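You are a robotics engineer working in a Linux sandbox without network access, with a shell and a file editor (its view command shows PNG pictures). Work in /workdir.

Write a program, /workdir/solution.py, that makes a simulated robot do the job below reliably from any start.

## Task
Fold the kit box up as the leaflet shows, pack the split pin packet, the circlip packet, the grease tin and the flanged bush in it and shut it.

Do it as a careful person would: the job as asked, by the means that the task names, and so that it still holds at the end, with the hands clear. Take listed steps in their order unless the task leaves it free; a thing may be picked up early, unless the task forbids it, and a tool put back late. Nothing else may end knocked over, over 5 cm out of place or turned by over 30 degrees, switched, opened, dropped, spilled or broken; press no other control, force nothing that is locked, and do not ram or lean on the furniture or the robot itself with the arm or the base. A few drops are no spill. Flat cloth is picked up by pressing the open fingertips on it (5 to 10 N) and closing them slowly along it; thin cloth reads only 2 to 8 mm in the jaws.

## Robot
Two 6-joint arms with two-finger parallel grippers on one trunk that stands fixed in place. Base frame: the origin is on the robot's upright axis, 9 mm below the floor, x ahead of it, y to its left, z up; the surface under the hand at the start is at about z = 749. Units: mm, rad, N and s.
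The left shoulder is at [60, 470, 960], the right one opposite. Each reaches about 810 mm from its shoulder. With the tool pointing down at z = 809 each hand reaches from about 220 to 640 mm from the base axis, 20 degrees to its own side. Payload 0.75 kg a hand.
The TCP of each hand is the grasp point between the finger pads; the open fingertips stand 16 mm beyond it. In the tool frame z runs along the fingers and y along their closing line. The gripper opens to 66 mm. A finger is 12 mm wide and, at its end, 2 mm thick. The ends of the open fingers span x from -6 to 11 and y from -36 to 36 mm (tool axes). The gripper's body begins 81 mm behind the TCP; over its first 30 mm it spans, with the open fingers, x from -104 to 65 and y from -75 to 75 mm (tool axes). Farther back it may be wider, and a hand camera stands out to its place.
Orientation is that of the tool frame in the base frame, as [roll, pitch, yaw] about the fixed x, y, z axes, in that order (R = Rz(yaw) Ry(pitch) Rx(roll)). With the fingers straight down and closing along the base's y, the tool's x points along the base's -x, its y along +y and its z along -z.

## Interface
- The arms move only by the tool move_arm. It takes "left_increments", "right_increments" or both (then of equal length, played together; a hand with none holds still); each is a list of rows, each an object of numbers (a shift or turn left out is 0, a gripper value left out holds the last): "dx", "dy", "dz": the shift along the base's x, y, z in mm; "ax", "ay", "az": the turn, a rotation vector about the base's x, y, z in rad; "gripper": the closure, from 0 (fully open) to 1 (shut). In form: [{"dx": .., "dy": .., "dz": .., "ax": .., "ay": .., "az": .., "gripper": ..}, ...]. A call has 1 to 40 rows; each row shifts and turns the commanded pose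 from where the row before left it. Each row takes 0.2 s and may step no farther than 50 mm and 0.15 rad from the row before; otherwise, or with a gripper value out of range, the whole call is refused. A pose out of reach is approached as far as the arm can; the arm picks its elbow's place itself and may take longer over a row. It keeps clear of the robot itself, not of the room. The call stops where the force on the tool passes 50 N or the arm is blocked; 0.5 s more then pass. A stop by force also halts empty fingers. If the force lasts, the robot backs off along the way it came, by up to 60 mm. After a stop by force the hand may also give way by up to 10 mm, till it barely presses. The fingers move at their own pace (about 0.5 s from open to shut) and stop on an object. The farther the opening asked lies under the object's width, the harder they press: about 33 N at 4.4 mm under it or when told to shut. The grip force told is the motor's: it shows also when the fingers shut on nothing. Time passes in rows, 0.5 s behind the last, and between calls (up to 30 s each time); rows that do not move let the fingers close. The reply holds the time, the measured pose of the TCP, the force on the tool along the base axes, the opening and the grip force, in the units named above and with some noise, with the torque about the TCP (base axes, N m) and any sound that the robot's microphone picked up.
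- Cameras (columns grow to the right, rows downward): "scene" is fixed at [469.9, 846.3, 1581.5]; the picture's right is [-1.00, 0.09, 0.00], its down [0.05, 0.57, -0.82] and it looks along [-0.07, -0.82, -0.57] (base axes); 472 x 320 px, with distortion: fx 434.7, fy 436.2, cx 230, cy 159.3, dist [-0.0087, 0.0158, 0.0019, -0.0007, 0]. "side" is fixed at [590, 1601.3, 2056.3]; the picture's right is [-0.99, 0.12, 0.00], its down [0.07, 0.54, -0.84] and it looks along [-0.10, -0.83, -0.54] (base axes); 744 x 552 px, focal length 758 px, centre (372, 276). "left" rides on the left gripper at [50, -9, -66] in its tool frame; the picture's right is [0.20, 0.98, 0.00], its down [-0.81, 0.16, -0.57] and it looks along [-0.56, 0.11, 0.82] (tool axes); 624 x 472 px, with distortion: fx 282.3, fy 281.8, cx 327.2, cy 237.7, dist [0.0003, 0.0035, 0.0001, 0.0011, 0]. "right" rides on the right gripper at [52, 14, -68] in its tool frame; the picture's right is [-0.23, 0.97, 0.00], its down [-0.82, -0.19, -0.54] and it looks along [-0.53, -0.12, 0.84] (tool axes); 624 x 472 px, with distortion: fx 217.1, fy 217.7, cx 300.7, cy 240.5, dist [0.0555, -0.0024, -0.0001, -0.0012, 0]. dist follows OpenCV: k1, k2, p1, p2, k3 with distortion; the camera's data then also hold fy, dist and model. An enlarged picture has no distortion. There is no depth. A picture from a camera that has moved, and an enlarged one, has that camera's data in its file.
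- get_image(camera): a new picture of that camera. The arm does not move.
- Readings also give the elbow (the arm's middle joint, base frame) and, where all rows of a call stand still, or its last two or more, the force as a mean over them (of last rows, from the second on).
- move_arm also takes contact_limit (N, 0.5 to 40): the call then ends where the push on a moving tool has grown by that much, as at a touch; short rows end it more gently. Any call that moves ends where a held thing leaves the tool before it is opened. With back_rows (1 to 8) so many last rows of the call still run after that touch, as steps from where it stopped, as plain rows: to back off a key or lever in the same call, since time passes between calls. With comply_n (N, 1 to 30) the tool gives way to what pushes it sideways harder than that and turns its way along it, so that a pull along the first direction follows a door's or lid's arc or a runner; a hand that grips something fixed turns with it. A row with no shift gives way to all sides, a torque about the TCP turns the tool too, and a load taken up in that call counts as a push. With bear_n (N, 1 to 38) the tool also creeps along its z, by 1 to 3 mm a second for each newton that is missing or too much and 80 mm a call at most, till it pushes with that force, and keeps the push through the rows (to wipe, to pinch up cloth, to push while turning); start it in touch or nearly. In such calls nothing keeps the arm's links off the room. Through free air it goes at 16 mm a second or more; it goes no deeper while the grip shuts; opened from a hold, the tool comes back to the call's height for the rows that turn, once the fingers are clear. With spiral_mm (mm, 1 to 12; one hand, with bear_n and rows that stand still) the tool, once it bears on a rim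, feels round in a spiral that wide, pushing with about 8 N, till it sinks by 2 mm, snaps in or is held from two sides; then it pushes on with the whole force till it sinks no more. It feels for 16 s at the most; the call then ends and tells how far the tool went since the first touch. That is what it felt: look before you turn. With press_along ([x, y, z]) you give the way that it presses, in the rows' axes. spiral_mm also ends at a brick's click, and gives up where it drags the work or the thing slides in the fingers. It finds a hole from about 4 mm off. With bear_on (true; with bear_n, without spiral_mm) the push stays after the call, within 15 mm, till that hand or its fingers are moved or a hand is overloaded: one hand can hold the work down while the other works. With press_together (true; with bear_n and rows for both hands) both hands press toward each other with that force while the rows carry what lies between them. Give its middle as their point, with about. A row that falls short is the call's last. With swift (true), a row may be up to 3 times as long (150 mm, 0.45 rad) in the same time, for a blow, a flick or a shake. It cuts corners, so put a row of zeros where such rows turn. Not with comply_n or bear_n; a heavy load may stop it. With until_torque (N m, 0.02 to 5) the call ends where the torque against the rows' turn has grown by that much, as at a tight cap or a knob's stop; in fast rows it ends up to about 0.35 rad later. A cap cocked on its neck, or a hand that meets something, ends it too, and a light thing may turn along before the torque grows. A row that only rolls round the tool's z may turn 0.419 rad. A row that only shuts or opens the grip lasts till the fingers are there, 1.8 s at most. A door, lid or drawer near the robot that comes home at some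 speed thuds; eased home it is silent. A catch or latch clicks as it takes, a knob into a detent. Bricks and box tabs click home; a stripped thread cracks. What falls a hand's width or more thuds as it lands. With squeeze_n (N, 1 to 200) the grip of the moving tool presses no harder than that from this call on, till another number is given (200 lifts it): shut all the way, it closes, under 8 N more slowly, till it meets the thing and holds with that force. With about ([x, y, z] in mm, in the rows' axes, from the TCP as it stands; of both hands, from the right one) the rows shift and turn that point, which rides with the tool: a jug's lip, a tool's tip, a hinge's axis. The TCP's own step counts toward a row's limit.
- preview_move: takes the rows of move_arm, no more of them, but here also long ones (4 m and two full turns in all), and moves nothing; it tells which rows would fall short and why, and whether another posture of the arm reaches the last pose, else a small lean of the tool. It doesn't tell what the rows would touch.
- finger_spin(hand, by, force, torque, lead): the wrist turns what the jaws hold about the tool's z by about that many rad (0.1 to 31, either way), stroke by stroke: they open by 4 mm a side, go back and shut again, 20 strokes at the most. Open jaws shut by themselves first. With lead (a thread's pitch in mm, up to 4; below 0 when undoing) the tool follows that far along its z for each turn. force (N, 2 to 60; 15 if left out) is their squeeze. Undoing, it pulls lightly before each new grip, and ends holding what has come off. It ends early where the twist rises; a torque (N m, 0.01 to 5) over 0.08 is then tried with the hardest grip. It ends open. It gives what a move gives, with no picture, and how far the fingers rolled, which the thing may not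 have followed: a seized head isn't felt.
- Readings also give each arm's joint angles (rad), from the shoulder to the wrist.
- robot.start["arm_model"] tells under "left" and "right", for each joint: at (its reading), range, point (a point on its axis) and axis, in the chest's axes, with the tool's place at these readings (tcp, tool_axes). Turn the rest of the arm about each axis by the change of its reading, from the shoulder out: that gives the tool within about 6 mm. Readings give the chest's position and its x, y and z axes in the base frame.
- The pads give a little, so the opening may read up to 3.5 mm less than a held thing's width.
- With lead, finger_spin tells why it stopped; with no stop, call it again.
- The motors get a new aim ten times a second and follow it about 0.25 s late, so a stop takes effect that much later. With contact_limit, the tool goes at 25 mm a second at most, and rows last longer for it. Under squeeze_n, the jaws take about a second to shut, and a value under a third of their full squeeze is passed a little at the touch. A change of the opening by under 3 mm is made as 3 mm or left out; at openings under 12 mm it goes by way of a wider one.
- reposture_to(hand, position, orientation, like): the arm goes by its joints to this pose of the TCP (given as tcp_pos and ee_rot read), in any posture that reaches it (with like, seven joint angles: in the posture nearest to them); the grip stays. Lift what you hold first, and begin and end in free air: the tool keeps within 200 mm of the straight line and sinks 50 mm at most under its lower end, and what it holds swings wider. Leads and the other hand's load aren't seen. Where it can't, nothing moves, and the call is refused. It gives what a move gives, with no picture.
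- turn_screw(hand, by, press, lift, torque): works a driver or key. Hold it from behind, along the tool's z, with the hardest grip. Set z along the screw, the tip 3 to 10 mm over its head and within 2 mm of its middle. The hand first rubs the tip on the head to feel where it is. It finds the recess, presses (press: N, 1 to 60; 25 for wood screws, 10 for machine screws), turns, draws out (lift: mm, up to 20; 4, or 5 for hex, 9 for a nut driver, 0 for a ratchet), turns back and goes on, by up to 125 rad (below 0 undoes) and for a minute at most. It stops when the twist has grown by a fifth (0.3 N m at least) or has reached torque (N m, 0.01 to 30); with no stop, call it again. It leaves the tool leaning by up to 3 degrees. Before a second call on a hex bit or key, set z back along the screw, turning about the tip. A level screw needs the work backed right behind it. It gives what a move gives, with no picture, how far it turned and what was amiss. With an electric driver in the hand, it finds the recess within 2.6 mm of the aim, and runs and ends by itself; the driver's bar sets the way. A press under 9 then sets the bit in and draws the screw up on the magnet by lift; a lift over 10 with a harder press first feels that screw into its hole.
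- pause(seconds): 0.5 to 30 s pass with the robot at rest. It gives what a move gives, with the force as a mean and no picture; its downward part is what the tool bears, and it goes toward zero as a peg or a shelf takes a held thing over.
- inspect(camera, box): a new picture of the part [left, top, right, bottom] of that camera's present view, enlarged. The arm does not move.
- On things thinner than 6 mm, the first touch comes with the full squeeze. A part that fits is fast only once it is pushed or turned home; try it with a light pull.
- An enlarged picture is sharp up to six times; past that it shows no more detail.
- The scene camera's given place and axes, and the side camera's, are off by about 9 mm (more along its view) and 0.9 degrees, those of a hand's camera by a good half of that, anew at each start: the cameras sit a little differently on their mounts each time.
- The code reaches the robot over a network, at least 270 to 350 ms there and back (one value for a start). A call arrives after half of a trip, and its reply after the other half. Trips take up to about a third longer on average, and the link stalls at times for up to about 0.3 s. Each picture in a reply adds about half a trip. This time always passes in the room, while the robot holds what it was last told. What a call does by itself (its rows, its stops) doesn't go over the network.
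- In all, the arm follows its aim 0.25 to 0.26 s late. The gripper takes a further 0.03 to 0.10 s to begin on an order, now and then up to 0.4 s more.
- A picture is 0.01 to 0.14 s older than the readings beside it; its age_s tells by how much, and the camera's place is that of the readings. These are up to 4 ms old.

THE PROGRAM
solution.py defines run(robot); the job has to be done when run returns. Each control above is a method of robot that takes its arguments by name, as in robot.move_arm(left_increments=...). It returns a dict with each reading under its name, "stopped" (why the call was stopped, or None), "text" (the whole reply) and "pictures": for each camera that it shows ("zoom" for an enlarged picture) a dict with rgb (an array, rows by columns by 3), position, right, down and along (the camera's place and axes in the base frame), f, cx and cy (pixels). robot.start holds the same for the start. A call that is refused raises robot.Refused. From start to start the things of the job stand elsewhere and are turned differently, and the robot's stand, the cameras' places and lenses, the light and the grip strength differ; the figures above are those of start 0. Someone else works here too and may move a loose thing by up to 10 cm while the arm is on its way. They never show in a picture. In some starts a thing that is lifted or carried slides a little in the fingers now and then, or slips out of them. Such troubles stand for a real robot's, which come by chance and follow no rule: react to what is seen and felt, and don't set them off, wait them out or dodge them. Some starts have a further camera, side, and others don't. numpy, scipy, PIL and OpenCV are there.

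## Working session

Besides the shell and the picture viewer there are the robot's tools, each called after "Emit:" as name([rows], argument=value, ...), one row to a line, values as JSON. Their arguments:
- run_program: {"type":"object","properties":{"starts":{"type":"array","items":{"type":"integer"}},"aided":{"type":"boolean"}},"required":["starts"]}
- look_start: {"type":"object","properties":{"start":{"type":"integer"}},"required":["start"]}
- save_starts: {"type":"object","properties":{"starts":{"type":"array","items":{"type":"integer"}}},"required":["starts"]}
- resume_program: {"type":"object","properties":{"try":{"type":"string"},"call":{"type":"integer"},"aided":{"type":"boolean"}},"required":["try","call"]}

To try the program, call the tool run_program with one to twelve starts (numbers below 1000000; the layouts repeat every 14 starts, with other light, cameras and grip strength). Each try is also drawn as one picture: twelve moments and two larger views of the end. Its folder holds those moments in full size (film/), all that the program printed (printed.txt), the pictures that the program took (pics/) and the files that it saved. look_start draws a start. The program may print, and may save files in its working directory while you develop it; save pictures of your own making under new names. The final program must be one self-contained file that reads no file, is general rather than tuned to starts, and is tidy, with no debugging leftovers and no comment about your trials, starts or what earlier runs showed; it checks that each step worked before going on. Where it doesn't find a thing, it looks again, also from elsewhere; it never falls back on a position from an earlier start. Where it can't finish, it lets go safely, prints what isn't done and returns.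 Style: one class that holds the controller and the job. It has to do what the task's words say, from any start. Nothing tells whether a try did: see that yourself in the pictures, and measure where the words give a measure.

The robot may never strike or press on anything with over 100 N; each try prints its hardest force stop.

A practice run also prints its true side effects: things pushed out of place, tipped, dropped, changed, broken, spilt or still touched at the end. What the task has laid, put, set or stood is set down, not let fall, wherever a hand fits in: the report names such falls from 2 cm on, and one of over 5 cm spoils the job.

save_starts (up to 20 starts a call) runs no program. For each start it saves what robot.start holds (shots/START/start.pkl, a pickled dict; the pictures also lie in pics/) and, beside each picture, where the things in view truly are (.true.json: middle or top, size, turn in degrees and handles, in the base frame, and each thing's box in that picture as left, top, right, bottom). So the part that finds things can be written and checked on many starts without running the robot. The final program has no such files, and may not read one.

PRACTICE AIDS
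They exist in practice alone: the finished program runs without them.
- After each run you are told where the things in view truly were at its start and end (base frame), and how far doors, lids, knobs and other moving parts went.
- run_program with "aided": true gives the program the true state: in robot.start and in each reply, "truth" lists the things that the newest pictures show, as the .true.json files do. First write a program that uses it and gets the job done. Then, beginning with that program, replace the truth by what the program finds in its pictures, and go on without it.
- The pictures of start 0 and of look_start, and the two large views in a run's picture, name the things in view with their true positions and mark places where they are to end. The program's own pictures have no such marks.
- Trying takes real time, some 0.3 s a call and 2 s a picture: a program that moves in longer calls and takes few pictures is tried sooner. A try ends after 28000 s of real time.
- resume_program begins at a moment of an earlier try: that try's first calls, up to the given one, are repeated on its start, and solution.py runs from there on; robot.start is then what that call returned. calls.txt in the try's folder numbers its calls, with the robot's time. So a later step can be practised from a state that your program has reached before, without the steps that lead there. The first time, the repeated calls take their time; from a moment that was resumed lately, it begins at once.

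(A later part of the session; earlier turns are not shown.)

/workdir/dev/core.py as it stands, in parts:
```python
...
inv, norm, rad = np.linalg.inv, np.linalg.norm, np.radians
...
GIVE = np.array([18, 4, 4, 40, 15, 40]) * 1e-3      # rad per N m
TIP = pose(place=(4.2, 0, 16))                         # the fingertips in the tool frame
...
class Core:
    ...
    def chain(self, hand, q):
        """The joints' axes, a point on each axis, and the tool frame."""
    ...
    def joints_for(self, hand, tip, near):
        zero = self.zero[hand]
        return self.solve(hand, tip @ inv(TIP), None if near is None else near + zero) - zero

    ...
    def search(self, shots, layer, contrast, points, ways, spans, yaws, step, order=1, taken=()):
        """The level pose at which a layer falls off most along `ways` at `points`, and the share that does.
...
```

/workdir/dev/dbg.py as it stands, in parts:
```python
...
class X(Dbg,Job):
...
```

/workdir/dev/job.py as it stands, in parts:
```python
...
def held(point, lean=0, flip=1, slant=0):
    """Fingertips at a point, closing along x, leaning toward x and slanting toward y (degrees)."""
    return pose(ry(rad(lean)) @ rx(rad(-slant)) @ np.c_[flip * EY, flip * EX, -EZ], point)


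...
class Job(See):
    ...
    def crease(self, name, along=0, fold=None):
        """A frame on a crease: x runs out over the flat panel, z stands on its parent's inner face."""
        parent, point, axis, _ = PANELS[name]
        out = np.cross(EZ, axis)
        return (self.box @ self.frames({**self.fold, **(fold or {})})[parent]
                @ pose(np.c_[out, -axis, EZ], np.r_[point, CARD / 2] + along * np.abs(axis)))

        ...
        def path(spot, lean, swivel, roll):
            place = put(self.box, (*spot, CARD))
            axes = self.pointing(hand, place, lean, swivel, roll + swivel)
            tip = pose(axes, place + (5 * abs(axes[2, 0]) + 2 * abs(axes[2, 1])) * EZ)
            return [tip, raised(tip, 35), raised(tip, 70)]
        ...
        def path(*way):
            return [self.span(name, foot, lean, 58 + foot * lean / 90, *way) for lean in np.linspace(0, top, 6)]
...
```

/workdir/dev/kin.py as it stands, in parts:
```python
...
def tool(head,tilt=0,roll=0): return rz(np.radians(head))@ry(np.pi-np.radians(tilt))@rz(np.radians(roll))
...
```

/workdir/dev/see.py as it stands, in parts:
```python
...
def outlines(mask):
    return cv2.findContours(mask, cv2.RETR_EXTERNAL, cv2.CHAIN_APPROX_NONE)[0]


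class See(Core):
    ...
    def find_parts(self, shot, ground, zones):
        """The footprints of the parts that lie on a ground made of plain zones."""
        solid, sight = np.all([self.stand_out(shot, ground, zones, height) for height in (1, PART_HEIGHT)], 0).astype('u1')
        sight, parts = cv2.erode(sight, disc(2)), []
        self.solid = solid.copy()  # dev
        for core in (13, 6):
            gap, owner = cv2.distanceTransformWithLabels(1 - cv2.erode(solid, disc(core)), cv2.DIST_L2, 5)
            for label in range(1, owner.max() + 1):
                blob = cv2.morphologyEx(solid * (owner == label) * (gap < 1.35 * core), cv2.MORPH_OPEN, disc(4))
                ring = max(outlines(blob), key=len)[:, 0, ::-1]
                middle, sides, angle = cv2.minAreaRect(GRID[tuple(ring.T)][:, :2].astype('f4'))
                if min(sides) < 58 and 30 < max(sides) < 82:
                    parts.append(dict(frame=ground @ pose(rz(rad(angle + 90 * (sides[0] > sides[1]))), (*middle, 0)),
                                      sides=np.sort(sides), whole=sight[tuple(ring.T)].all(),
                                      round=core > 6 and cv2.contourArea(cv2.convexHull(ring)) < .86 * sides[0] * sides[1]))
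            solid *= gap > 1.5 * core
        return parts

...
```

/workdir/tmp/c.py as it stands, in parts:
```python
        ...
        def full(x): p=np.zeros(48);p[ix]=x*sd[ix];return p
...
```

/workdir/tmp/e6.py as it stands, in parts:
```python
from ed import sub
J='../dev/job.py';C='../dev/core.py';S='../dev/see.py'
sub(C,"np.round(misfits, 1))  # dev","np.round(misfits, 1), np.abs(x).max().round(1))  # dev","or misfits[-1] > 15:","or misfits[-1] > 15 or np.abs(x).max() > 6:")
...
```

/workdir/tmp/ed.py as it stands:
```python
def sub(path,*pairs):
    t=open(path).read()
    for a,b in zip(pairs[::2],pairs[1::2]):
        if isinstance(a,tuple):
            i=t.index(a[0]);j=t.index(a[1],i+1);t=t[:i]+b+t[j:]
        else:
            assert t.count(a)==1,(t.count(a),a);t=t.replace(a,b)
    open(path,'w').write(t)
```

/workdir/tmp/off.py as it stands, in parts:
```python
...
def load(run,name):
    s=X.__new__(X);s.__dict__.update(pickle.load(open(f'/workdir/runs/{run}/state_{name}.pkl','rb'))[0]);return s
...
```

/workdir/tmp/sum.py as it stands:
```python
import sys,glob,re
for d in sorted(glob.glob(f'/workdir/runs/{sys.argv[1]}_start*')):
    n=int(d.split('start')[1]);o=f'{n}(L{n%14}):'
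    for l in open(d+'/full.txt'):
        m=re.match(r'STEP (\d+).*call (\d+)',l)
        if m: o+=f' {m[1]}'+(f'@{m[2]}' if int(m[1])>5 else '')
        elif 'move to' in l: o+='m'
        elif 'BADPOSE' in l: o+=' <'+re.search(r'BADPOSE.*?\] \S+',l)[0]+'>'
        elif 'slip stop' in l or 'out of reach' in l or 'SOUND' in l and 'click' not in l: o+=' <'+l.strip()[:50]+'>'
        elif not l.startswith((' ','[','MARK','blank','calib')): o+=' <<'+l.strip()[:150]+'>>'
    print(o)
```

```bash
cd /workdir && python - <<'E'
import sys;sys.path.insert(0,'tmp')
from ed import sub
sub('dev/see.py',"""                ring = max(outlines(blob), key=len)[:, 0, ::-1]
""","""                if not blob.any():
                    continue
                ring = max(outlines(blob), key=len)[:, 0, ::-1]
""")
E
python tmp/sum.py 082 | cut -c1-420; cat tmp/st.py
```

```text
169(L1): 0mmm 1 2m 3 4m 5m 6@299 7@330 9@397m 10@448 11@507 12@540 <<pack part 2 of 4: the part is not in the fingers>> 12@568 13@602 14@626 15@649 <<DONE {'Rbe': 89, 'Rw': 95, 'back': 87, 'lid': 92, 'Rs': 89, 'Lbe': 89, 'top': 89, 'flap': 88, 'inner': 90, 'Lw': 98}>>
173(L5): 0mmmm 1 2 3 4 5m 6@261 7@291 <<lock the front wall: a move was stopped in row 10 (right hand): the force on the tool passed its limit at 51 N>> 7@349 8@414 9@463 10@504m 11@574 12@611 13@639m 14@682 15@710 <<DONE {'Rbe': 89, 'back': 87, 'Rw': 96, 'lid': 92, 'Rs': 89, 'Lbe': 89, 'Rfe': 90, 'top': 87, 'flap': 88, 'Lw': 98}>>
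175(L7): 0 1m 2m 3 4 5m 6@233m 7@276m <<lock the front wall: the front wall is not up>> 7@334 8@398m 9@452 10@497 11@554 12@583 <slip stop 5> <<pack part 2 of 4: the part is not in the fingers>> 12@621 13@654 14@683 15@708m <<DONE {'Rbe': 89, 'lid': 92, 'Rw': 96, 'back': 87, 'Rs': 89, 'top': 87, 'Lbe': 89, 'Rfe': 90, 'flap': 88, 'inner': 92}>>
176(L8): 0mmm 1 2 3 4 5m 6@272 7@307 9@364 10@411m 11@471 12@508 13@536 14@561 15@590 <<DONE {'Rbe': 89, 'back': 88, 'lid': 93, 'Rw': 93, 'Lbe': 89, 'Rs': 89, 'Lw': 99, 'top': 88, 'Ls': 89}>>
177(L9): 0mmm 1 2 3 4 5m 6@280 7@309 <<lock the front wall: the front wall does not come upright>> 7@382 <<lock the front wall: the front wall does not come upright>> 7@445m <<lock the front wall: the right hand cannot reach>> 7@508 <<lock the front wall: the front wall does not come upright>> 7@570m <slip stop 1> 9@657m 10@717 11@771 <<pack part 1 of 4: the part is not in the fingers>> 11@814 12@845 <slip stop 3> <<
178(L10): 0 1 2m 3 4 5m 6@216 7@249m <slip stop 16> 8@319m 9@379 10@423 11@480 12@512 13@535 14@564 15@591 <<DONE {'Rbe': 89, 'lid': 92, 'Rw': 98, 'back': 87, 'Rs': 89, 'Lbe': 89, 'top': 90, 'Rfe': 90, 'flap': 88, 'inner': 89}>>
179(L11): 0 0 1m 2m 3 4m 5m 6@293 7@326m <<lock the front wall: the left hand cannot reach>> 7@377m <<lock the front wall: the front wall does not come upright>> 7@469m 8@545 9@596 10@643m 10@681 10@700m 11@777 <<ERROR ValueError('max() iterable argument is empty') [('run', 7), ('go', 128), ('work', 1133), ('pack', 1068), ('parts_on', 925), ('find_parts', 84)]>>
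180(L12): 0m 1 1 2 3m 4m 5 6@289 7@322m 8@399 9@444 10@489m 11@558 12@595m 13@638 14@668 <<pack part 4 of 4: the part is not in the fingers>> 14@708m 15@756 <<DONE {'Rbe': 89, 'back': 87, 'Rw': 98, 'Rs': 89, 'lid': 92, 'Lbe': 89, 'Rfe': 90, 'top': 90, 'Lfe': 90}>>
181(L13): 0 0 1 2m 3m 4 5m <out of reach left> 6@279m 7@322m <slip stop 5> 8@391m 9@451 10@496 11@551 12@584 <<pack part 2 of 4: the part is not in the fingers>> 12@620 13@652 14@674 15@698mm <<DONE {'lid': 92, 'Rbe': 89, 'back': 87, 'Rw': 97, 'Lbe': 89, 'Rs': 89, 'top': 86, 'Lw': 98, 'flap': 88, 'Ls': 90}>>
189(L7): 0 1m 2m 3 4m 5m 6@252m 7@300m <<lock the front wall: a move was stopped in row 5 (right hand): the force on the tool passed its limit at 64 N>> <BADPOSE [ 0.3 -5. ] -0.2> 7@378m <slip stop 14> 8@456 9@505 10@551m 11@617 12@655 13@677 14@705m 15@735 <<DONE {'Rbe': 89, 'lid': 92, 'back': 87, 'Rw': 97, 'Rs': 89, 'Lbe': 89, 'top': 88, 'flap': 87, 'Lw': 99, 'Rfe': 90}>>
193(L11): 0 1m 2m 3 4m 5m 6@235 7@264m <BADPOSE [5.6 0.2] 1.2> <BADPOSE [ 9.5 -2.3] 2.1> <<lock the front wall: the front wall does not come upright>> 7@336m <<lock the front wall: the front wall is not up>> 7@382m <BADPOSE [ 5.1 -0.6] 0.9> <<lock the front wall: the front wall does not come upright>> 7@459m <<lock the front wall: the front wall does not come upright>> 7@524m <<lock the front wall: the front wall doe
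195(L13): 0 1 2m 3m 4 5m 6@234 7@267m <<lock the front wall: the front wall does not come upright>> 7@333 <BADPOSE [3.6 0.8] 0.9> <slip stop 1> <out of reach left> 8@388m <<fold the right wing: a move was stopped in row 2 (right hand): the force on the tool passed its limit at 50 N>> 8@449 9@470 10@508 11@564 12@594 <slip stop 1> 13@621 14@648 15@672m <<shut the lid: the left hand cannot reach>> 15@714 <<DONE {'Rbe':
import sys,re,glob
# st.py run step(s) pattern [starts]: lines of full.txt within these steps
steps=sys.argv[2].split(',');pat=re.compile(sys.argv[3])
for d in sorted(glob.glob(f'/workdir/runs/{sys.argv[1]}_start*')):
    n=d.split('start')[1]
    if sys.argv[4:] and n not in sys.argv[4:]: continue
    on=False;print('==',n)
    for l in open(d+'/full.txt'):
        m=re.match(r'STEP (\d+).*call (\d+)',l)
        if m: on=m[1] in steps or '@'+m[2] in steps
        elif on and pat.search(l):
            l=re.sub(r'-?\d+\.\d*',lambda x:str(round(float(x[0]))) if not x[0].startswith('0.') or len(x[0])<4 else x[0],l)
            print(re.sub(r'\[ ','[',' '.join(l.split())).replace(' y0 t0','').replace(' y-0 t0','').replace('box[0 0 0]','')[:200])
```

```bash
cd /workdir && python tmp/st.py 082 7 'front|hook|look|choose|lock|ridge|review|move to' 177 | head -90
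```

```text
== 177
choose r (1, 70, 10, 0) platform 15
choose l (-85, 40, 0, -20, 0) card 10
choose r ((20, 10), 0, -90, 0) card 15
[322] front: box[1 0 0] front=21 inner=4 top=58 | l [-84 -97 61] e[1 0 -1 ] F[0 -3 -5] w66 g0 | r [22 10 3 ] e[2 0 0 ] F[5 0 30] w65 g0
[323] front: box[0 1 0] Lfe=97 Ls=79 Rfe=96 Rs=80 front=83 top=67 | l [-84 -36 83] e[1 1 5] F[0 -5 12] w65 g0 | r [22 10 3 ] e[2 0 0 ] F[4 0 25] w66 g0
[327] look 0.56 BAD Lfe 77/98 BAD front 91/83 BAD Rfe 79/96 BAD top 78/67: box[1 1 0]
[328] front: box[1 1 0] Lfe=86 Rfe=86 front=74 inner=5 top=71 | l [-82 -45 83] e[2 0 5] F[0 3 8] w65 g0 | r [23 10 3 ] e[2 0 0 ] F[3 -1 27] w65 g0
[332] look 0.65 BAD Lfe 77/86 BAD Rfe 80/86: box[1 0 0]
[333] front: box[1 0 0] Lfe=94 Rfe=94 front=80 | l [-82 -39 82] e[2 0 5] F[0 -6 10] w65 g0 | r [23 10 3 ] e[2 0 0 ] F[4 0 26] w66 g0
[337] look 0.68 BAD Lfe 77/95: box[1 0 0]
[343] look 0.62 BAD Lfe 77/96:  top=72
choose r (1, 70, 10, 0) wrist 15
[346] hook: box[-1 0 0] y1 t0 Lfe=93 Ls=90 Rs=90 front=77 inner=14 top=93 | r [72 -70 47] e[2 -2 1] F[0 -3 14] w54 g0 | l [-83 -41 75] e[2 -1 -3] F[1 -1 4] w65 g0
[347] hook: box[-7 4 0] y4 t0 inner=16 | r [69 -54 48 ] e[-1 -4 4] F[0 -4 11] w41 g0
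[351] look 0.54 BAD top 82/91 BAD inner 26/16: box[0 -1 0]
[352] hook: box[-6 6 0] y4 t0 Lfe=90 Rfe=91 front=79 inner=19 top=90 | r [70 -50 47] e[0 0 2] F[-1 -5 10] w40 g0
[356] look 0.52 BAD top 81/90 BAD inner 29/18: box[-1 0 0]
[357] hook: box[-6 9 0] y7 t0 Rfe=89 | r [71 -42 46] e[1 8 1] F[-1 -4 8] w41 g0
[361] look 0.59:  front=81
lock the front wall: the front wall does not come upright
[371] look 0.57 BAD Rfe 86/80:  Lfe=79 Ls=81 Rfe=80 Rs=81 front=47 inner=8 top=52
choose r (0, 0) 18
[382] review BAD Rfe 86/80: box[1 0 0]
choose r (-1, 55, 0, 8) 18
choose l (-85, 40, 0, -10, 0) limits 8
choose r ((20, 40), 15, 90, 180) 18
choose l (-85, 40, 10, -10, 0) card 8
choose r ((20, 40), 15, 90, 180) 18
choose l (-85, 40, 0, -10, -15) card 8
choose r ((20, 40), 15, 90, 180) 18
choose l (-85, 35, 10, -10, 0) card 8
choose r ((20, 40), 15, 90, 180) 18
choose l (-85, 40, 0, 0, -30) card 8
choose r ((20, 40), 0, -60, 180) thing 16
choose l (-85, 40, 10, -20, 0) card 8
choose r ((20, 40), 0, -60, 180) 18
[391] front: box[-1 0 0] Lfe=84 Ls=78 Rfe=84 Rs=79 front=69 top=58 | l [-70 -60 83] e[2 2 3] F[-1 -7 2] w66 g0 | r [21 40 3] e[1 0 0] F[2 -2 28] w65 g0
[392] front: box[-1 0 0] Lfe=97 Ls=80 Rfe=96 Rs=80 front=83 top=67 | l [-71 -43 80] e[2 -2 2] F[-3 -4 8] w65 g0 | r [21 40 3] e[1 0 0] F[1 0 26] w65 g0
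[396] look 0.59 BAD Lfe 78/97 BAD top 80/67 BAD Rfe 86/96: 
[402] look 0.61 BAD top 75/69 BAD Rfe 87/97:  top=69
choose r (-1, 70, 0, 8) 18
[408] hook: box[-2 1 0] y1 t0 Lfe=93 Ls=90 Rfe=93 Rs=90 front=80 inner=14 top=92 | r [70 -68 45] e[1 -3 -2] F[1 0 6] w54 g0 | l [-71 -44 74] e[1 -3 -4] F[0 -1 3] w66 g0
[409] hook: box[-7 6 0] y4 t0 inner=18 top=90 | r [66 -52 45] e[-1 -1 1 ] F[2 -4 9] w41 g0
[413] look 0.63 BAD top 81/90 BAD inner 29/18 BAD front 89/80: box[1 0 0] y1 t0 Lfe=91 Rfe=91
[414] hook: box[-7 7 0] y6 t0 Rfe=89 | r [68 -47 45 ] e[1 3 0] F[0 -4 9] w41 g0
[418] look 0.66 BAD top 80/91 BAD inner 30/17: box[0 -1 0]
[419] hook: box[-7 8 0] y7 t0 inner=15 | r [68 -45 45 ] e[1 5 1] F[-2 -4 5] w41 g0
[423] look 0.61 BAD top 78/92 BAD inner 30/15: 
lock the front wall: the front wall does not come upright
[433] look 0.54 BAD inner 30/8 BAD top 62/53 BAD Lfe 91/79: box[-1 -1 0] Lfe=79 Ls=81 Rfe=80 Rs=81 front=47 inner=8 top=53
choose r (10, 0) 18
[445] review BAD inner 33/8 BAD top 34/53 BAD Lfe 93/79: box[0 -1 0]
move to [362 -116] -155 [-17, (22, 8)]
choose r (('side', 1), 0, -1, 0) platform 8
[454] look 0.51 BAD inner 32/8 BAD top 34/52 BAD Lfe 85/79: box[0 -1 0]
choose r (-1, 55, 0, 0) platform 10
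choose l (-85, 40, 0, -20, 0) card 9
choose r ((20, 10), 15, 60, 180) 18
[461] front: box[0 -1 0] Lfe=84 Ls=78 Rfe=83 front=68 top=59 | l [-86 -57 83] e[-1 2 3] F[1 -6 1] w66 g0 | r [22 11 4] e[2 1 0] F[4 2 37] w66 g0
[462] front: box[0 -1 0] Lfe=98 Ls=80 Rfe=98 front=84 top=66 | l [-85 -40 81] e[0 -1 1] F[2 -4 8] w65 g0 | r [21 11 4] e[1 1 0] F[5 1 31] w66 g0
[466] look 0.65 BAD Lfe 85/98 BAD inner 32/8 BAD Rfe 80/98 BAD top 48/67: box[0 -1 0]
[472] look 0.64 BAD Lfe 85/98 BAD inner 28/8 BAD top 53/69 BAD Rfe 80/98:  Rs=80 top=69
choose r (-1, 55, 0, 0) platform 10
[477] hook: box[0 1 0] y1 t0 Lfe=93 Ls=90 Rfe=94 Rs=90 front=81 inner=14 top=92 | r [58 -65 44] e[3 -1 -2] F[-2 -3 5] w55 g0 | l [-84 -40 75] e[1 -3 -5] F[1 0 3] w66 g0
[478] hook: box[-3 4 0] y4 t0 inner=18 | r [57 -51 44] e[2 0 -1] F[-3 -5 5] w42 g0
[482] look 0.57 BAD top 25/91 BAD inner 28/18 BAD front 90/82: 
[483] hook: box[-7 9 0] y5 t0 Lfe=89 Rfe=90 front=83 top=90 | r [55 -44 42] e[0 7 -2 ] F[-3 -4 6] w42 g0
[487] look 0.57 BAD inner 51/19 BAD front 93/83:  y1 t0
lock the front wall: the right hand cannot reach
[497] look 0.57 BAD inner 51/8 BAD top 93/53 BAD Rfe 90/80 BAD Lfe 95/79: box[0 -1 0] Lfe=79 Ls=81 Rfe=80 Rs=81 front=47 inner=8 top=53
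choose r (0, 0) 18
[508] review BAD inner 38/8 BAD top 29/53: 
choose r (1, 70, 10, 0) 18
choose l (-85, 40, 0, -20, 0) card 8
choose r ((20, 10), 15, 90, 180) 18
[518] front: box[-1 0 0] Lfe=83 Ls=78 Rfe=84 Rs=79 front=66 top=59 | l [-87 -56 84] e[-2 3 4] F[1 -5 2] w66 g0 | r [23 12 4] e[3 2 0 ] F[4 -1 25] w66 g0
[519] front: box[-1 0 0] Lfe=94 Rfe=93 front=81 top=65 | l [-86 -40 83] e[-1 0 2] F[0 -5 8] w65 g0 | r [23 12 4] e[3 2 0] F[4 -1 24] w66 g0
[523] look 0.66 BAD inner 31/8 BAD Rfe 80/93 BAD top 50/66: 
[529] look 0.67 BAD inner 26/8 BAD top 56/68 BAD Rfe 81/93:  top=68
choose r (1, 70, 10, 0) 18
[534] hook:  y1 t0 Lfe=91 Ls=90 Rs=90 front=77 inner=18 top=90 | r [72 -69 46] e[2 -3 -1] F[1 -1 10] w54 g0 | l [-86 -42 76] e[-1 -2 -5] F[1 -1 2] w66 g0
[535] hook: box[-5 4 0] y4 t0 inner=21 top=88 | r [69 -54 47] e[-1 -3 2] F[-1 -4 9] w41 g0
[539] look 0.59 BAD Rfe 85/91 BAD top 72/88 BAD inner 38/21: 
[540] hook: box[-6 9 0] y6 t0 Lfe=90 Rfe=90 front=79 | r [70 -45 46] e[0 5 1] F[-1 -4 10] w42 g1
[544] look 0.63: 
[545] hook: box[-6 12 0] y7 t0 | r [71 -40 46] e[1 10 1] F[-2 -4 7] w41 g6
[549] look 0.63 BAD top 60/89 BAD inner 28/20: box[1 0 0]
lock the front wall: the front wall does not come upright
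[559] look 0.64 BAD inner 23/10 BAD Rfe 92/80 BAD top 41/53 BAD Lfe 90/79:  Lfe=79 Ls=81 Rfe=80 Rs=81 front=47 inner=10 top=53Exception ignored on flushing sys.stdout:
BrokenPipeError: [Errno 32] Broken pipe
```

```bash
cd /workdir && python tmp/st.py 082 7 'hook|lock|front:' 169 176 178 180 181 173 189 | cut -c1-150 | awk '/^==/{n=0} /front:/{last=$0;n=0;next} /hook/{if(n==0)print last; n++; if(n>4) next} {print}'
```

```text
== 169
[357] front: box[-1 1 0] Lfe=110 Ls=80 Rs=80 front=93 top=61 | l [-80 -38 87] e[0 0 3 ] F[-2 -10 12] w65 g0 | r [21 12 3] e[1 4 -1] F[2 1 25] w66 g0
[368] hook: box[-1 0 0] y1 t0 Lfe=106 Ls=90 Rfe=106 Rs=90 front=91 inner=10 top=85 | r [57 -64 46] e[2 -2 0] F[0 -1 6] w54 g0 | l [-80 -41 82] e[1 0 -
[369] hook: box[-3 4 0] y4 t0 Lfe=104 Ls=92 Rfe=104 Rs=92 inner=12 top=90 | r [57 -50 44] e[2 0 -1] F[-1 -3 14] w38 g0
[373] hook: box[-4 2 0] y2 t0 Lfe=90 Rfe=90 inner=51 top=98 | r [55 -55 16] e[0 1 1] F[4 -1 8] w36 g2
[375] hook: box[-2 6 0] Ls=88 Rs=88 inner=110 top=70 | r [54 -64 16] e[-1 3 2] F[-2 1 2] w11 g24
== 173
[303] front: box[-1 0 0] Lfe=98 Rfe=97 front=83 inner=6 top=68 | l [-81 -42 87] e[-1 1 4 ] F[1 -4 11] w65 g0 | r [21 11 4] e[1 1 0] F[2 0 25] w66 g0
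[316] hook: box[1 0 0] Ls=87 Rs=87 front=81 inner=16 top=83 | r [72 -65 48] e[2 -2 2] F[1 -1 12] w54 g1 | l [-78 -44 81 ] e[0 0 -2] F[0 3 6] w65 g0
[317] hook: box[1 0 0] y1 t0 Ls=91 Rfe=99 Rs=91 front=84 inner=13 top=92 | r [72 -54 44] e[2 -4 0] F[-2 -5 6] w41 g0
lock the front wall: a move was stopped in row 10 (right hand): the force on the tool passed its limit at 51 N
[361] front:  Lfe=102 Rfe=102 front=80 top=68 | l [-87 -39 79] e[-2 -1 0] F[1 -5 9] w65 g0 | r [22 12 4] e[2 2 -1] F[3 0 29] w66 g0
[377] hook:  Ls=85 Rs=85 inner=34 | r [59 -69 50] e[4 -2 4] F[5 0 18] w55 g2 | l [-86 -38 77 ] e[-1 -1 -2] F[0 1 6] w65 g0
[378] hook: box[0 2 0] y1 t0 Lfe=98 Ls=90 Rfe=100 Rs=90 inner=32 top=78 | r [59 -56 46] e[4 -6 1] F[-2 -7 5] w42 g6
[383] hook: box[-6 7 0] y5 t0 Lfe=89 Rfe=93 front=83 top=80 | r [60 -45 44] e[5 6 -1] F[0 -3 3] w41 g1
[388] hook: box[-1 -1 0] y2 t0 Rfe=90 front=88 inner=56 top=94 | r [57 -59 18] e[2 -2 3] F[1 -2 10] w35 g2
== 176
[326] front:  Lfe=90 Rfe=89 front=81 top=62 | l [-81 -52 90] e[-2 0 6] F[-1 2 8] w65 g0 | r [21 12 5] e[1 3 1] F[2 -1 31] w65 g0
[339] hook: box[-1 -1 0] Lfe=94 Ls=90 Rfe=95 Rs=90 front=83 inner=12 top=91 | r [70 -67 46 ] e[-1 0 -1] F[-2 0 6] w54 g1 | l [-81 -55 86 ] e[-2 -2 2] 
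[340] hook: box[1 5 0] y1 t0 front=91 inner=10 top=96 | r [74 -48 42] e[1 2 -3] F[-3 -2 4] w41 g0
[344] hook: box[-2 1 0] y-1 t0 Lfe=91 Rfe=92 inner=53 top=98 | r [70 -60 17] e[-2 -3 2] F[0 -2 12] w36 g3
[346] hook: box[4 17 0] y-8 t0 Rfe=90 inner=111 top=69 | r [66 -61 18] e[-5 6 3] F[1 3 10] w11 g33
== 178
[279] front:  Lfe=91 Rfe=91 front=84 | l [-79 -52 88] e[-5 3 5] F[0 3 7] w65 g0 | r [22 10 4] e[2 1 0] F[2 1 30] w66 g0
[293] hook: box[2 -2 0] Lfe=99 Ls=89 Rfe=99 Rs=89 front=89 inner=13 top=85 | r [58 -61 46] e[3 2 -1] F[-1 1 5] w54 g0 | l [-76 -57 82] e[-2 -2 -1] F[-
[294] hook: box[0 4 0] Lfe=91 Rs=91 front=90 inner=10 top=92 | r [57 -48 42] e[2 3 -2] F[1 -2 5] w41 g1
[299] hook: box[-2 3 0] y1 t0 Rfe=92 inner=51 top=98 | r [55 -54 14] e[0 2 0] F[-2 1 -2] w36 g2
[301] hook: box[-5 4 2] y1 t1 Rfe=90 Rs=89 inner=109 top=71 | r [50 -64 20] e[-4 3 5] F[-1 0 2] w10 g21
== 180
[354] front:  Lfe=87 Rfe=88 front=81 | l [-84 -51 92] e[0 0 7] F[-1 2 8] w64 g0 | r [22 12 4 ] e[1 2 0] F[6 1 26] w65 g0
[369] hook: box[-1 0 0] Lfe=95 Ls=90 Rfe=95 Rs=90 front=83 inner=12 top=90 | r [71 -65 46] e[1 2 -1] F[-2 -1 6] w54 g1 | l [-84 -55 87] e[0 -3 2] F[0 
[370] hook: box[2 4 0] y1 t0 Rfe=91 front=90 inner=9 top=95 | r [73 -47 41] e[3 3 -3] F[-2 -3 3] w41 g0
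[375] hook:  Lfe=92 inner=50 top=98 | r [70 -58 16] e[0 -1 2] F[0 -1 8] w36 g2
[377] hook: box[-1 6 0] Lfe=90 inner=110 top=70 | r [69 -63 16] e[-1 4 1 ] F[3 2 9] w11 g33
== 181
[346] front: box[-1 1 0] y-1 t0 Lfe=98 Rfe=96 Rs=79 front=86 inner=6 top=57 | l [-76 -38 87 ] e[-3 5 6] F[-3 -4 11] w65 g0 | r [22 24 1] e[2 -1 -2] F[
[362] hook: box[-1 0 0] y2 t0 Ls=89 Rs=89 front=84 inner=12 top=87 | r [54 -64 46] e[0 -2 -1] F[-1 0 5] w54 g0 | l [-76 -42 77 ] e[-4 4 -4] F[-1 0 4] 
[363] hook: box[-1 0 0] y4 t0 Ls=91 Rfe=98 Rs=90 front=90 inner=9 top=91 | r [54 -51 43] e[2 -1 -2] F[0 -2 3] w41 g0
[368] hook: box[-2 2 0] y2 t0 Lfe=92 Rfe=91 inner=50 top=98 | r [52 -55 15] e[-1 2 1] F[3 -3 7] w36 g3
[371] hook: box[-12 0 2] y7 t1 Ls=88 Rs=88 inner=110 top=70 | r [48 -60 20] e[-6 6 5] F[-1 2 1] w9 g32
== 189
[338] front: box[1 -1 0] y1 t0 Lfe=117 Rfe=117 front=94 top=61 | l [-81 -36 87] e[-2 0 2] F[-1 -7 10] w65 g0 | r [24 11 4] e[3 1 0] F[4 0 36] w65 g0
[350] hook: box[-2 -1 0] y1 t0 Lfe=120 Ls=81 Rfe=120 Rs=81 inner=17 | r [56 -63 55] e[1 -1 8] F[13 -2 37] w54 g1 | l [-83 -35 85 ] e[-3 0 1] F[0 -4 8]
lock the front wall: a move was stopped in row 5 (right hand): the force on the tool passed its limit at 64 N
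[411] front: box[-1 0 0] y1 t0 Lfe=102 Ls=80 Rfe=98 front=91 | l [-86 -42 88] e[-1 -1 4] F[1 -4 10] w65 g0 | r [21 12 4] e[1 2 0] F[6 2 31] w65 g0
[425] hook: box[0 -1 0] y2 t0 Lfe=100 Ls=88 Rfe=96 Rs=88 inner=22 top=77 | r [58 -63 46] e[2 -1 -1] F[-1 -2 5] w54 g0 | l [-85 -44 83] e[0 -2 -2 ] F[0
[426] hook: box[-2 5 0] y6 t0 Lfe=94 Rfe=94 top=86 | r [59 -47 42] e[1 4 -2] F[-4 -4 3] w41 g0
[431] hook: box[-3 0 0] y1 t0 Lfe=90 Ls=90 Rfe=90 Rs=90 inner=52 top=97 | r [57 -59 17 ] e[0 -2 3] F[-1 -4 10] w36 g5
[433] hook: box[1 10 0] y-4 t0 inner=111 top=69 | r [54 -64 19] e[-2 3 4] F[0 1 8] w12 g32
```

```bash
cd /workdir && cat > tmp/rr.py <<'E'
# contact radius of the left pad in push_front
import sys,re,glob,numpy as np
ray=lambda a:np.array([np.cos(np.radians(a)),np.sin(np.radians(a))])
for run in sys.argv[1:]:
  for d in sorted(glob.glob(f'/workdir/runs/{run}_start*')):
    F={'front':0,'top':0,'inner':0};opt=None;n=0;o=''
    for l in open(d+'/full.txt'):
        if l.startswith('STEP'):
            if o: print(o)
            n=0;F0=dict(F);on=l.startswith('STEP 7');o='';hk=0
        for k,v in re.findall(r' (front|top|inner)=(-?\d+)',l): F[k]=int(v)
        m=re.search(r'choose l \((-\d+), (\d+), (\d+), (-?\d+), (-?\d+)\)',l)
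        if m: opt=list(map(int,m.groups()))
        m=re.search(r'\] front:.*\| l \[([^\]]*)\]',l)
        if m and n<2:
            p=np.array(m[1].split(),float);c=np.array([-p[1]-71.5,p[2]-1.5])
            lean=np.interp(c[0]+25,(-25,70),(opt[1]+opt[2],opt[1]));c=c+33*ray(-lean)*[np.cos(np.radians(opt[4])),1]
            a,b,e=np.cumsum(list(F.values()));h=49.2*ray(a)+7*ray(b)
            if n==0: o=f"{d[-12:]} {tuple(F0.values())} {opt}"
            o+=f" | {tuple(F.values())} r={(c-h)@ray(e):.0f} n={(c-h)@ray(e-90):.0f}";n+=1
        if o and l.startswith('lock the'): o+=' '+l[20:60].strip()
    if o: print(o)
E
python tmp/rr.py 081 082
```

```text
081_start154 (0, 34, 1) [-85, 40, 0, -10, -30] | (33, 52, 3) r=11 n=4 | (90, 60, 3) r=9 n=3
081_start156 (0, 31, 1) [-85, 45, 0, -10, 0] | (26, 47, 1) r=13 n=1 | (90, 56, 5) r=12 n=3
081_start157 (0, 33, 1) [-85, 40, 10, -20, 0] | (24, 51, 4) r=14 n=2 | (89, 58, 4) r=10 n=4
081_start158 (0, 34, 1) [-85, 40, 10, -20, 0] | (27, 51, 1) r=12 n=1 | (89, 57, 4) r=11 n=3
081_start160 (0, 34, 1) [-85, 35, 10, 0, -30] | (28, 52, 3) r=11 n=2 | (85, 62, 6) r=12 n=-0
081_start161 (0, 32, 1) [-85, 40, 0, -30, -30] | (35, 49, 3) r=3 n=2 | (93, 41, 3) r=-9 n=-2 a move was stopped in row 14 (right han
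081_start161 (54, 33, 28) [-85, 40, 0, -20, 0] | (79, 39, 30) r=16 n=0 | (90, 39, 38) r=17 n=0 the tabs did not click
081_start161 (54, 40, 70) [-85, 40, 10, 0, -30] | (59, 40, 70) r=34 n=1 | (64, 40, 70) r=36 n=2
081_start163 (0, 33, 1) [-85, 45, 0, -20, 0] | (22, 55, 4) r=13 n=1 | (90, 57, 4) r=11 n=4
081_start164 (0, 33, 1) [-85, 40, 10, 10, -15] | (26, 54, 4) r=13 n=4 | (83, 64, 7) r=11 n=2
081_start165 (0, 27, 1) [-60, 40, 20, 0, -15] | (25, 40, 4) r=11 n=-1 | (88, 52, 6) r=12 n=-1 a move was stopped in row 8 (right hand
081_start165 (49, 53, 5) [-85, 40, 20, 0, 0] | (69, 60, 5) r=10 n=1 | (87, 68, 5) r=12 n=-1
081_start167 (0, 32, 1) [-85, 30, 0, -30, 0] | (22, 47, 4) r=14 n=3 | (85, 58, 4) r=12 n=9 a move was stopped in row 8 (right hand
081_start167 (49, 45, 22) [-85, 55, 0, -10, 0] | (64, 56, 22) r=15 n=-1 | (82, 58, 22) r=14 n=0 the left hand has no room {'thing': 68,
081_start167 (52, 47, 65) [-85, 40, 20, 0, 0] | (54, 47, 63) r=24 n=2 | (62, 47, 63) r=28 n=2 the left hand has no room {'thing': 47,
081_start167 (48, 38, 52) [-85, 40, 10, 0, 0] | (53, 46, 60) r=29 n=0 | (53, 46, 60) r=28 n=-0 the right hand has no hold
081_start167 (14, 46, 63) [-85, 35, 10, -10, 0] | (36, 51, 63) r=21 n=4 | (48, 51, 63) r=42 n=2 the front wall is not up
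081_start167 (24, 49, 66) [-85, 35, 10, -10, 0] | (34, 52, 62) r=25 n=-5 | (44, 52, 62) r=47 n=-8 the left hand cannot reach
082_start169 (0, 31, 1) [-85, 40, 20, -20, -15] | (25, 44, 3) r=11 n=0 | (87, 53, 3) r=11 n=2
082_start173 (0, 37, 1) [-85, 45, 10, -20, -15] | (26, 61, 4) r=12 n=4 | (83, 68, 6) r=12 n=3 a move was stopped in row 10 (right han
082_start173 (50, 54, 21) [-85, 35, 10, -20, 0] | (67, 70, 21) r=11 n=2 | (80, 68, 21) r=11 n=0
082_start175 (0, 32, 1) [-85, 35, 20, -30, -30] | (32, 48, 3) r=7 n=4 | (92, 32, 2) r=-17 n=-6 the front wall is not up
082_start175 (50, 32, 2) [-85, 30, 0, -30, 0] | (78, 32, 2) r=8 n=0 | (95, 56, 2) r=9 n=0
082_start176 (0, 34, 1) [-85, 40, 20, -10, -15] | (24, 56, 4) r=13 n=4 | (86, 61, 4) r=9 n=4
082_start177 (0, 36, 1) [-85, 40, 0, -20, 0] | (21, 58, 4) r=14 n=1 | (83, 67, 4) r=12 n=3 the front wall does not come upright
082_start177 (47, 52, 8) [-85, 40, 10, -20, 0] | (69, 58, 8) r=6 n=2 | (83, 67, 8) r=7 n=-1 the front wall does not come upright
082_start177 (47, 53, 8) [-85, 40, 0, -20, 0] | (68, 59, 8) r=9 n=4 | (84, 66, 8) r=7 n=4 the right hand cannot reach
082_start177 (47, 53, 8) [-85, 40, 0, -20, 0] | (66, 59, 8) r=12 n=3 | (81, 65, 8) r=11 n=3 the front wall does not come upright
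082_start177 (47, 53, 10) [-85, 45, 0, -30, 0] | (68, 64, 10) r=10 n=5 | (85, 64, 10) r=9 n=4
082_start178 (0, 30, 1) [-85, 40, 10, -10, -30] | (32, 42, 4) r=7 n=2 | (90, 52, 4) r=10 n=4
082_start179 (0, 37, 1) [-85, 50, 10, 0, -30] | (29, 55, 1) r=8 n=1 | (76, 75, 8) r=17 n=2 the left hand cannot reach
082_start179 (44, 42, 1) [-85, 40, 20, 10, -30] | (69, 42, 1) r=3 n=3 | (94, 49, 1) r=0 n=4 the front wall does not come upright
082_start179 (57, 42, 1) [-85, 40, 20, 0, -15] | (73, 42, 1) r=9 n=3 | (92, 48, 1) r=2 n=3
082_start180 (0, 31, 1) [-85, 40, 20, -10, -15] | (25, 46, 3) r=17 n=3 | (87, 55, 3) r=10 n=4
082_start181 (0, 30, 1) [-85, 30, 10, -30, 0] | (28, 45, 4) r=15 n=6 | (86, 57, 6) r=11 n=7
082_start189 (-1, 27, 1) [-85, 45, 10, -10, -15] | (28, 42, 4) r=11 n=3 | (91, 45, 4) r=9 n=5 a move was stopped in row 5 (right hand
082_start189 (54, 35, 10) [-85, 50, 0, -20, 0] | (75, 35, 10) r=9 n=6 | (90, 44, 10) r=6 n=8
082_start193 (0, 27, 1) [-85, 40, 20, 0, -15] | (26, 39, 4) r=7 n=-2 | (85, 52, 6) r=16 n=-6 the front wall does not come upright
082_start193 (48, 50, 14) [-85, 45, 10, -10, 0] | (64, 56, 14) r=12 n=1 | (77, 62, 14) r=11 n=1 the front wall is not up
082_start193 (48, 50, 14) [-85, 40, 0, -20, 0] | (67, 60, 14) r=6 n=15 | (79, 60, 14) r=3 n=13 the front wall does not come upright
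082_start193 (38, 53, 14) [-85, 50, 0, -10, 0] | (65, 59, 14) r=5 n=8 | (88, 59, 14) r=1 n=8 the front wall does not come upright
082_start193 (47, 53, 14) [-85, 50, 10, 0, -15] | (64, 64, 14) r=15 n=3 | (79, 64, 14) r=14 n=2 the front wall does not come upright
082_start193 (50, 53, 16) [-85, 40, 20, -10, -15] | (68, 68, 16) r=12 n=6 | (82, 68, 16) r=11 n=5 the front wall does not come upright a move was stopped in row 3 (left hand)
082_start195 (0, 30, 1) [-85, 35, 20, -10, -30] | (21, 48, 4) r=11 n=-0 | (81, 64, 7) r=17 n=-2 the front wall does not come upright
082_start195 (46, 54, 3) [-85, 40, 0, -30, -15] | (75, 63, 3) r=11 n=4 | (87, 71, 3) r=10 n=3
```

```bash
cd /workdir && sed -n 1,95p dev/core.py | grep -n "GIVE\|TIP\b\|^HAND\|^OPEN\|^LOW\|^HIGH" ; cd tmp; python - <<'E'
import sys;sys.path.insert(0,'../dev')
from dbg import *
d,n=pickle.load(open('../runs/082_start177/state_309.pkl','rb'))
s=X.__new__(X);s.__dict__.update(d);s.dry=True
for h,T in(('left',s.crease('front',-85)@held((-35,0,75),45,1,-15)),('right',s.crease('front',55)@held((-10,0,45),8,1,0))):
    q=s.joints_for(h,T,None);ax,pt,tool=s.chain(h,q);J=np.cross(ax,(tool@TIP)[:3,3]-pt)@s.box[:3,:3]
    C=J.T@np.diag(GIVE)@J*1e-3;print(np.round(C,2).tolist(),np.round(inv(C),2).tolist())
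E
```

```text
79:HANDS = {'left': -1, 'right': 1}
82:LOW = np.array([-3.05, -1.81, 0.25, -3.05, -1.83, -3.05])
83:HIGH = np.array([3.05, 1.22, 3.10, 3.05, 2.19, 3.05])
84:GIVE = np.array([18, 4, 4, 40, 15, 40]) * 1e-3      # rad per N m
85:TIP = pose(place=(4.2, 0, 16))                         # the fingertips in the tool frame
86:OPEN = 66.0
[[9.13, -1.09, 0.02], [-1.09, 0.85, 1.15], [0.02, 1.15, 2.93]] [[0.16, 0.44, -0.17], [0.44, 3.67, -1.44], [-0.17, -1.44, 0.91]]
[[1.61, -0.33, -0.56], [-0.33, 3.36, -0.03], [-0.56, -0.03, 0.7]] [[0.89, 0.09, 0.71], [0.09, 0.31, 0.09], [0.71, 0.09, 2.0]]
```

```bash
cd /workdir && python tmp/st.py 082 @264,@336 'front|hook|look|choose|lock|ridge|review|move to' 193 | cut -c1-170 | head -50;  python tmp/st.py 082 @326 'front|hook|look|choose|lock|ridge|review|move to' 179 | cut -c1-170 | tail -14
```

```text
== 193
move to [314 -236] -170 [-99, (29, -4), (30, -4), (31, -4), (32, -99), (33, -2), (35, -99), (38, -99), (40, -99), (41, -99), (43, -4), (44, -99), (44, -2), (44, -2)]
choose r (('side', -1), 0, 1, 0) 18
[275] look 0.67: box[0 1 0]
choose r (-1, 70, -10, 0) platform 4
choose l (-85, 35, 10, 0, 0) thing -2
choose r ((20, 10), 15, 60, 180) wrist 17
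choose l (-85, 40, 10, 0, 0) thing -3
choose r ((20, 10), 15, 60, 180) wrist 17
choose l (-85, 35, 20, 0, 0) thing -2
choose r ((20, 10), 15, 60, 180) wrist 17
choose l (-85, 30, 20, 0, 0) thing -1
choose r ((20, 10), 15, 60, 180) wrist 17
choose l (-85, 40, 20, 0, 0) thing -3
choose r ((-20, 10), 15, 60, 180) 18
choose l (-85, 40, 20, 0, -15) thing -3
choose r ((20, 10), 15, 60, 180) wrist 17
[286] front: box[-1 1 0] front=26 inner=4 top=39 | l [-89 -96 60] e[-4 1 1] F[-1 -1 -5] w66 g1 | r [19 12 5] e[-1 2 1] F[3 3 34] w66 g0
[287] front: box[-1 1 0] y-1 t0 Lfe=97 Rfe=93 Rs=78 front=85 inner=6 top=52 | l [-86 -37 88 ] e[-1 3 7] F[0 0 9] w65 g0 | r [18 12 5] e[-2 2 1] F[3 1 32] w66 g0
[290] look 0.53 BAD Lfe 80/98 BAD top 46/52 BAD Rfe 80/93: 
[291] front:  Lfe=86 Rfe=86 front=77 | l [-85 -47 88] e[-1 2 8] F[-2 3 8] w65 g0 | r [19 11 5] e[-2 2 1] F[2 2 31] w66 g0
[294] look 0.64 BAD Lfe 80/86 BAD Rfe 80/86: 
[299] look 0.63 BAD Lfe 80/86 BAD Rfe 80/86: box[-1 -1 0]
choose r (-1, 70, -10, 0) thing 1
[304] hook: box[-1 1 0] y1 t0 Lfe=96 Ls=91 Rfe=91 Rs=90 front=79 inner=15 top=92 | r [70 -70 47] e[0 0 1] F[1 -1 13] w54 g1 | l [-85 -52 82] e[-1 -2 1 ] F[-1 2 0] w66 g0
[305] hook: box[-4 12 0] y1 t0 inner=22 top=88 | r [68 -50 47] e[-2 0 2] F[-1 -4 11] w39 g0
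[308] look 0.41 BAD Rfe 85/91 BAD Lfe 75/95 BAD top 22/88 BAD inner 30/22 BAD Rs 76/90 BAD front 110/81 BAD Ls 72/91: box[-2 1 0] front=81
[309] hook: box[-4 17 0] y1 t0 Lfe=89 Rfe=89 inner=29 top=86 | r [68 -44 43] e[-2 6 -1] F[-2 -3 6] w39 g0
[312] look 0.40 BADPOSE [6 0] 1 BAD Lfe 65/89 BAD top 6/86 BAD Rs 76/90 BAD front 105/82 BAD Ls 72/90: box[-5 0 0] y-1 t0 front=82
[313] hook: box[-4 23 0] | r [67 -38 41] e[-3 13 -3] F[-2 -2 5] w39 g0
[316] look 0.33 BADPOSE [10 -2] 2 BAD top 26/87 BAD Rs 76/90 BAD inner 51/29 BAD front 99/84 BAD Lfe 110/89 BAD Ls 73/90: box[-9 3 0] y-3 t0
lock the front wall: the front wall does not come upright
[325] look 0.53 BAD inner 51/14 BAD Rfe 94/79 BAD top 19/50 BAD front 99/48 BAD Lfe 110/80: box[-1 1 0] Lfe=80 Ls=81 Rfe=79 Rs=81 front=48 inner=14 top=50
choose r (0, 0) 18
[336] review BAD inner 63/14 BAD top 56/50 BAD Rfe 94/79 BAD Lfe 110/80: box[-1 -2 0]
move to [374 -164] -170 [-99, (12, 4), (12, 2), (13, 4), (14, 5)]
choose r (('side', -1), 0, 1, -15) limits 17
[344] look 0.56 BAD Lfe 72/80 BAD inner 64/14 BAD top 14/50 BAD Rfe 94/79: box[0 1 0]
choose r (-1, 70, -10, -8) platform 17
choose l (-85, 40, 20, -10, 0) card 8
choose r ((-20, 10), 15, 60, 180) 18
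choose l (-85, 50, 0, -10, 0) card 8
choose r ((20, 10), 15, 60, 180) card 18
choose l (-85, 40, 20, 0, -15) card 7
choose r ((20, 10), 15, 60, 180) card 18
choose l (-85, 40, 10, -10, 0) limits 7
choose r ((20, 10), 15, 60, 180) card 18
choose l (-85, 50, 10, -10, 0) card 7
choose r ((-20, 10), 15, 60, 180) 18
choose l (-85, 45, 10, -10, 0) card 8
choose r (1, 40, 10, 0) platform 2
choose l (-85, 40, 20, 0, -30) thing -2
choose r ((20, 10), 15, 60, 180) 18
choose l (-85, 50, 10, 0, -15) thing -3
choose r ((20, 10), 15, 60, 180) 18
choose l (-85, 50, 10, 0, -30) thing -4
choose r ((20, 10), 15, 60, 180) 18
[348] front:  front=29 top=55 | l [-75 -99 66] e[-2 2 2] F[-1 0 -4] w66 g0 | r [21 12 6] e[1 2 2] F[6 4 35] w66 g1
[349] front:  Lfe=94 Ls=80 Rfe=94 front=76 inner=8 top=75 | l [-76 -47 89] e[0 0 5] F[3 -6 10] w65 g0 | r [21 12 6] e[1 2 2] F[5 2 32] w66 g0
[353] look 0.61 BAD Lfe 79/95 BAD front 70/76 BAD top 85/75 BAD Rfe 80/94: 
lock the front wall: the left hand cannot reach
[363] look 0.63 BAD top 57/42:  Lfe=79 Rfe=80 front=44 inner=1 top=42
choose r (0, 0) 18
[377] review BAD top 67/42 BAD front 31/44: box[0 -2 0] y1 t0
```

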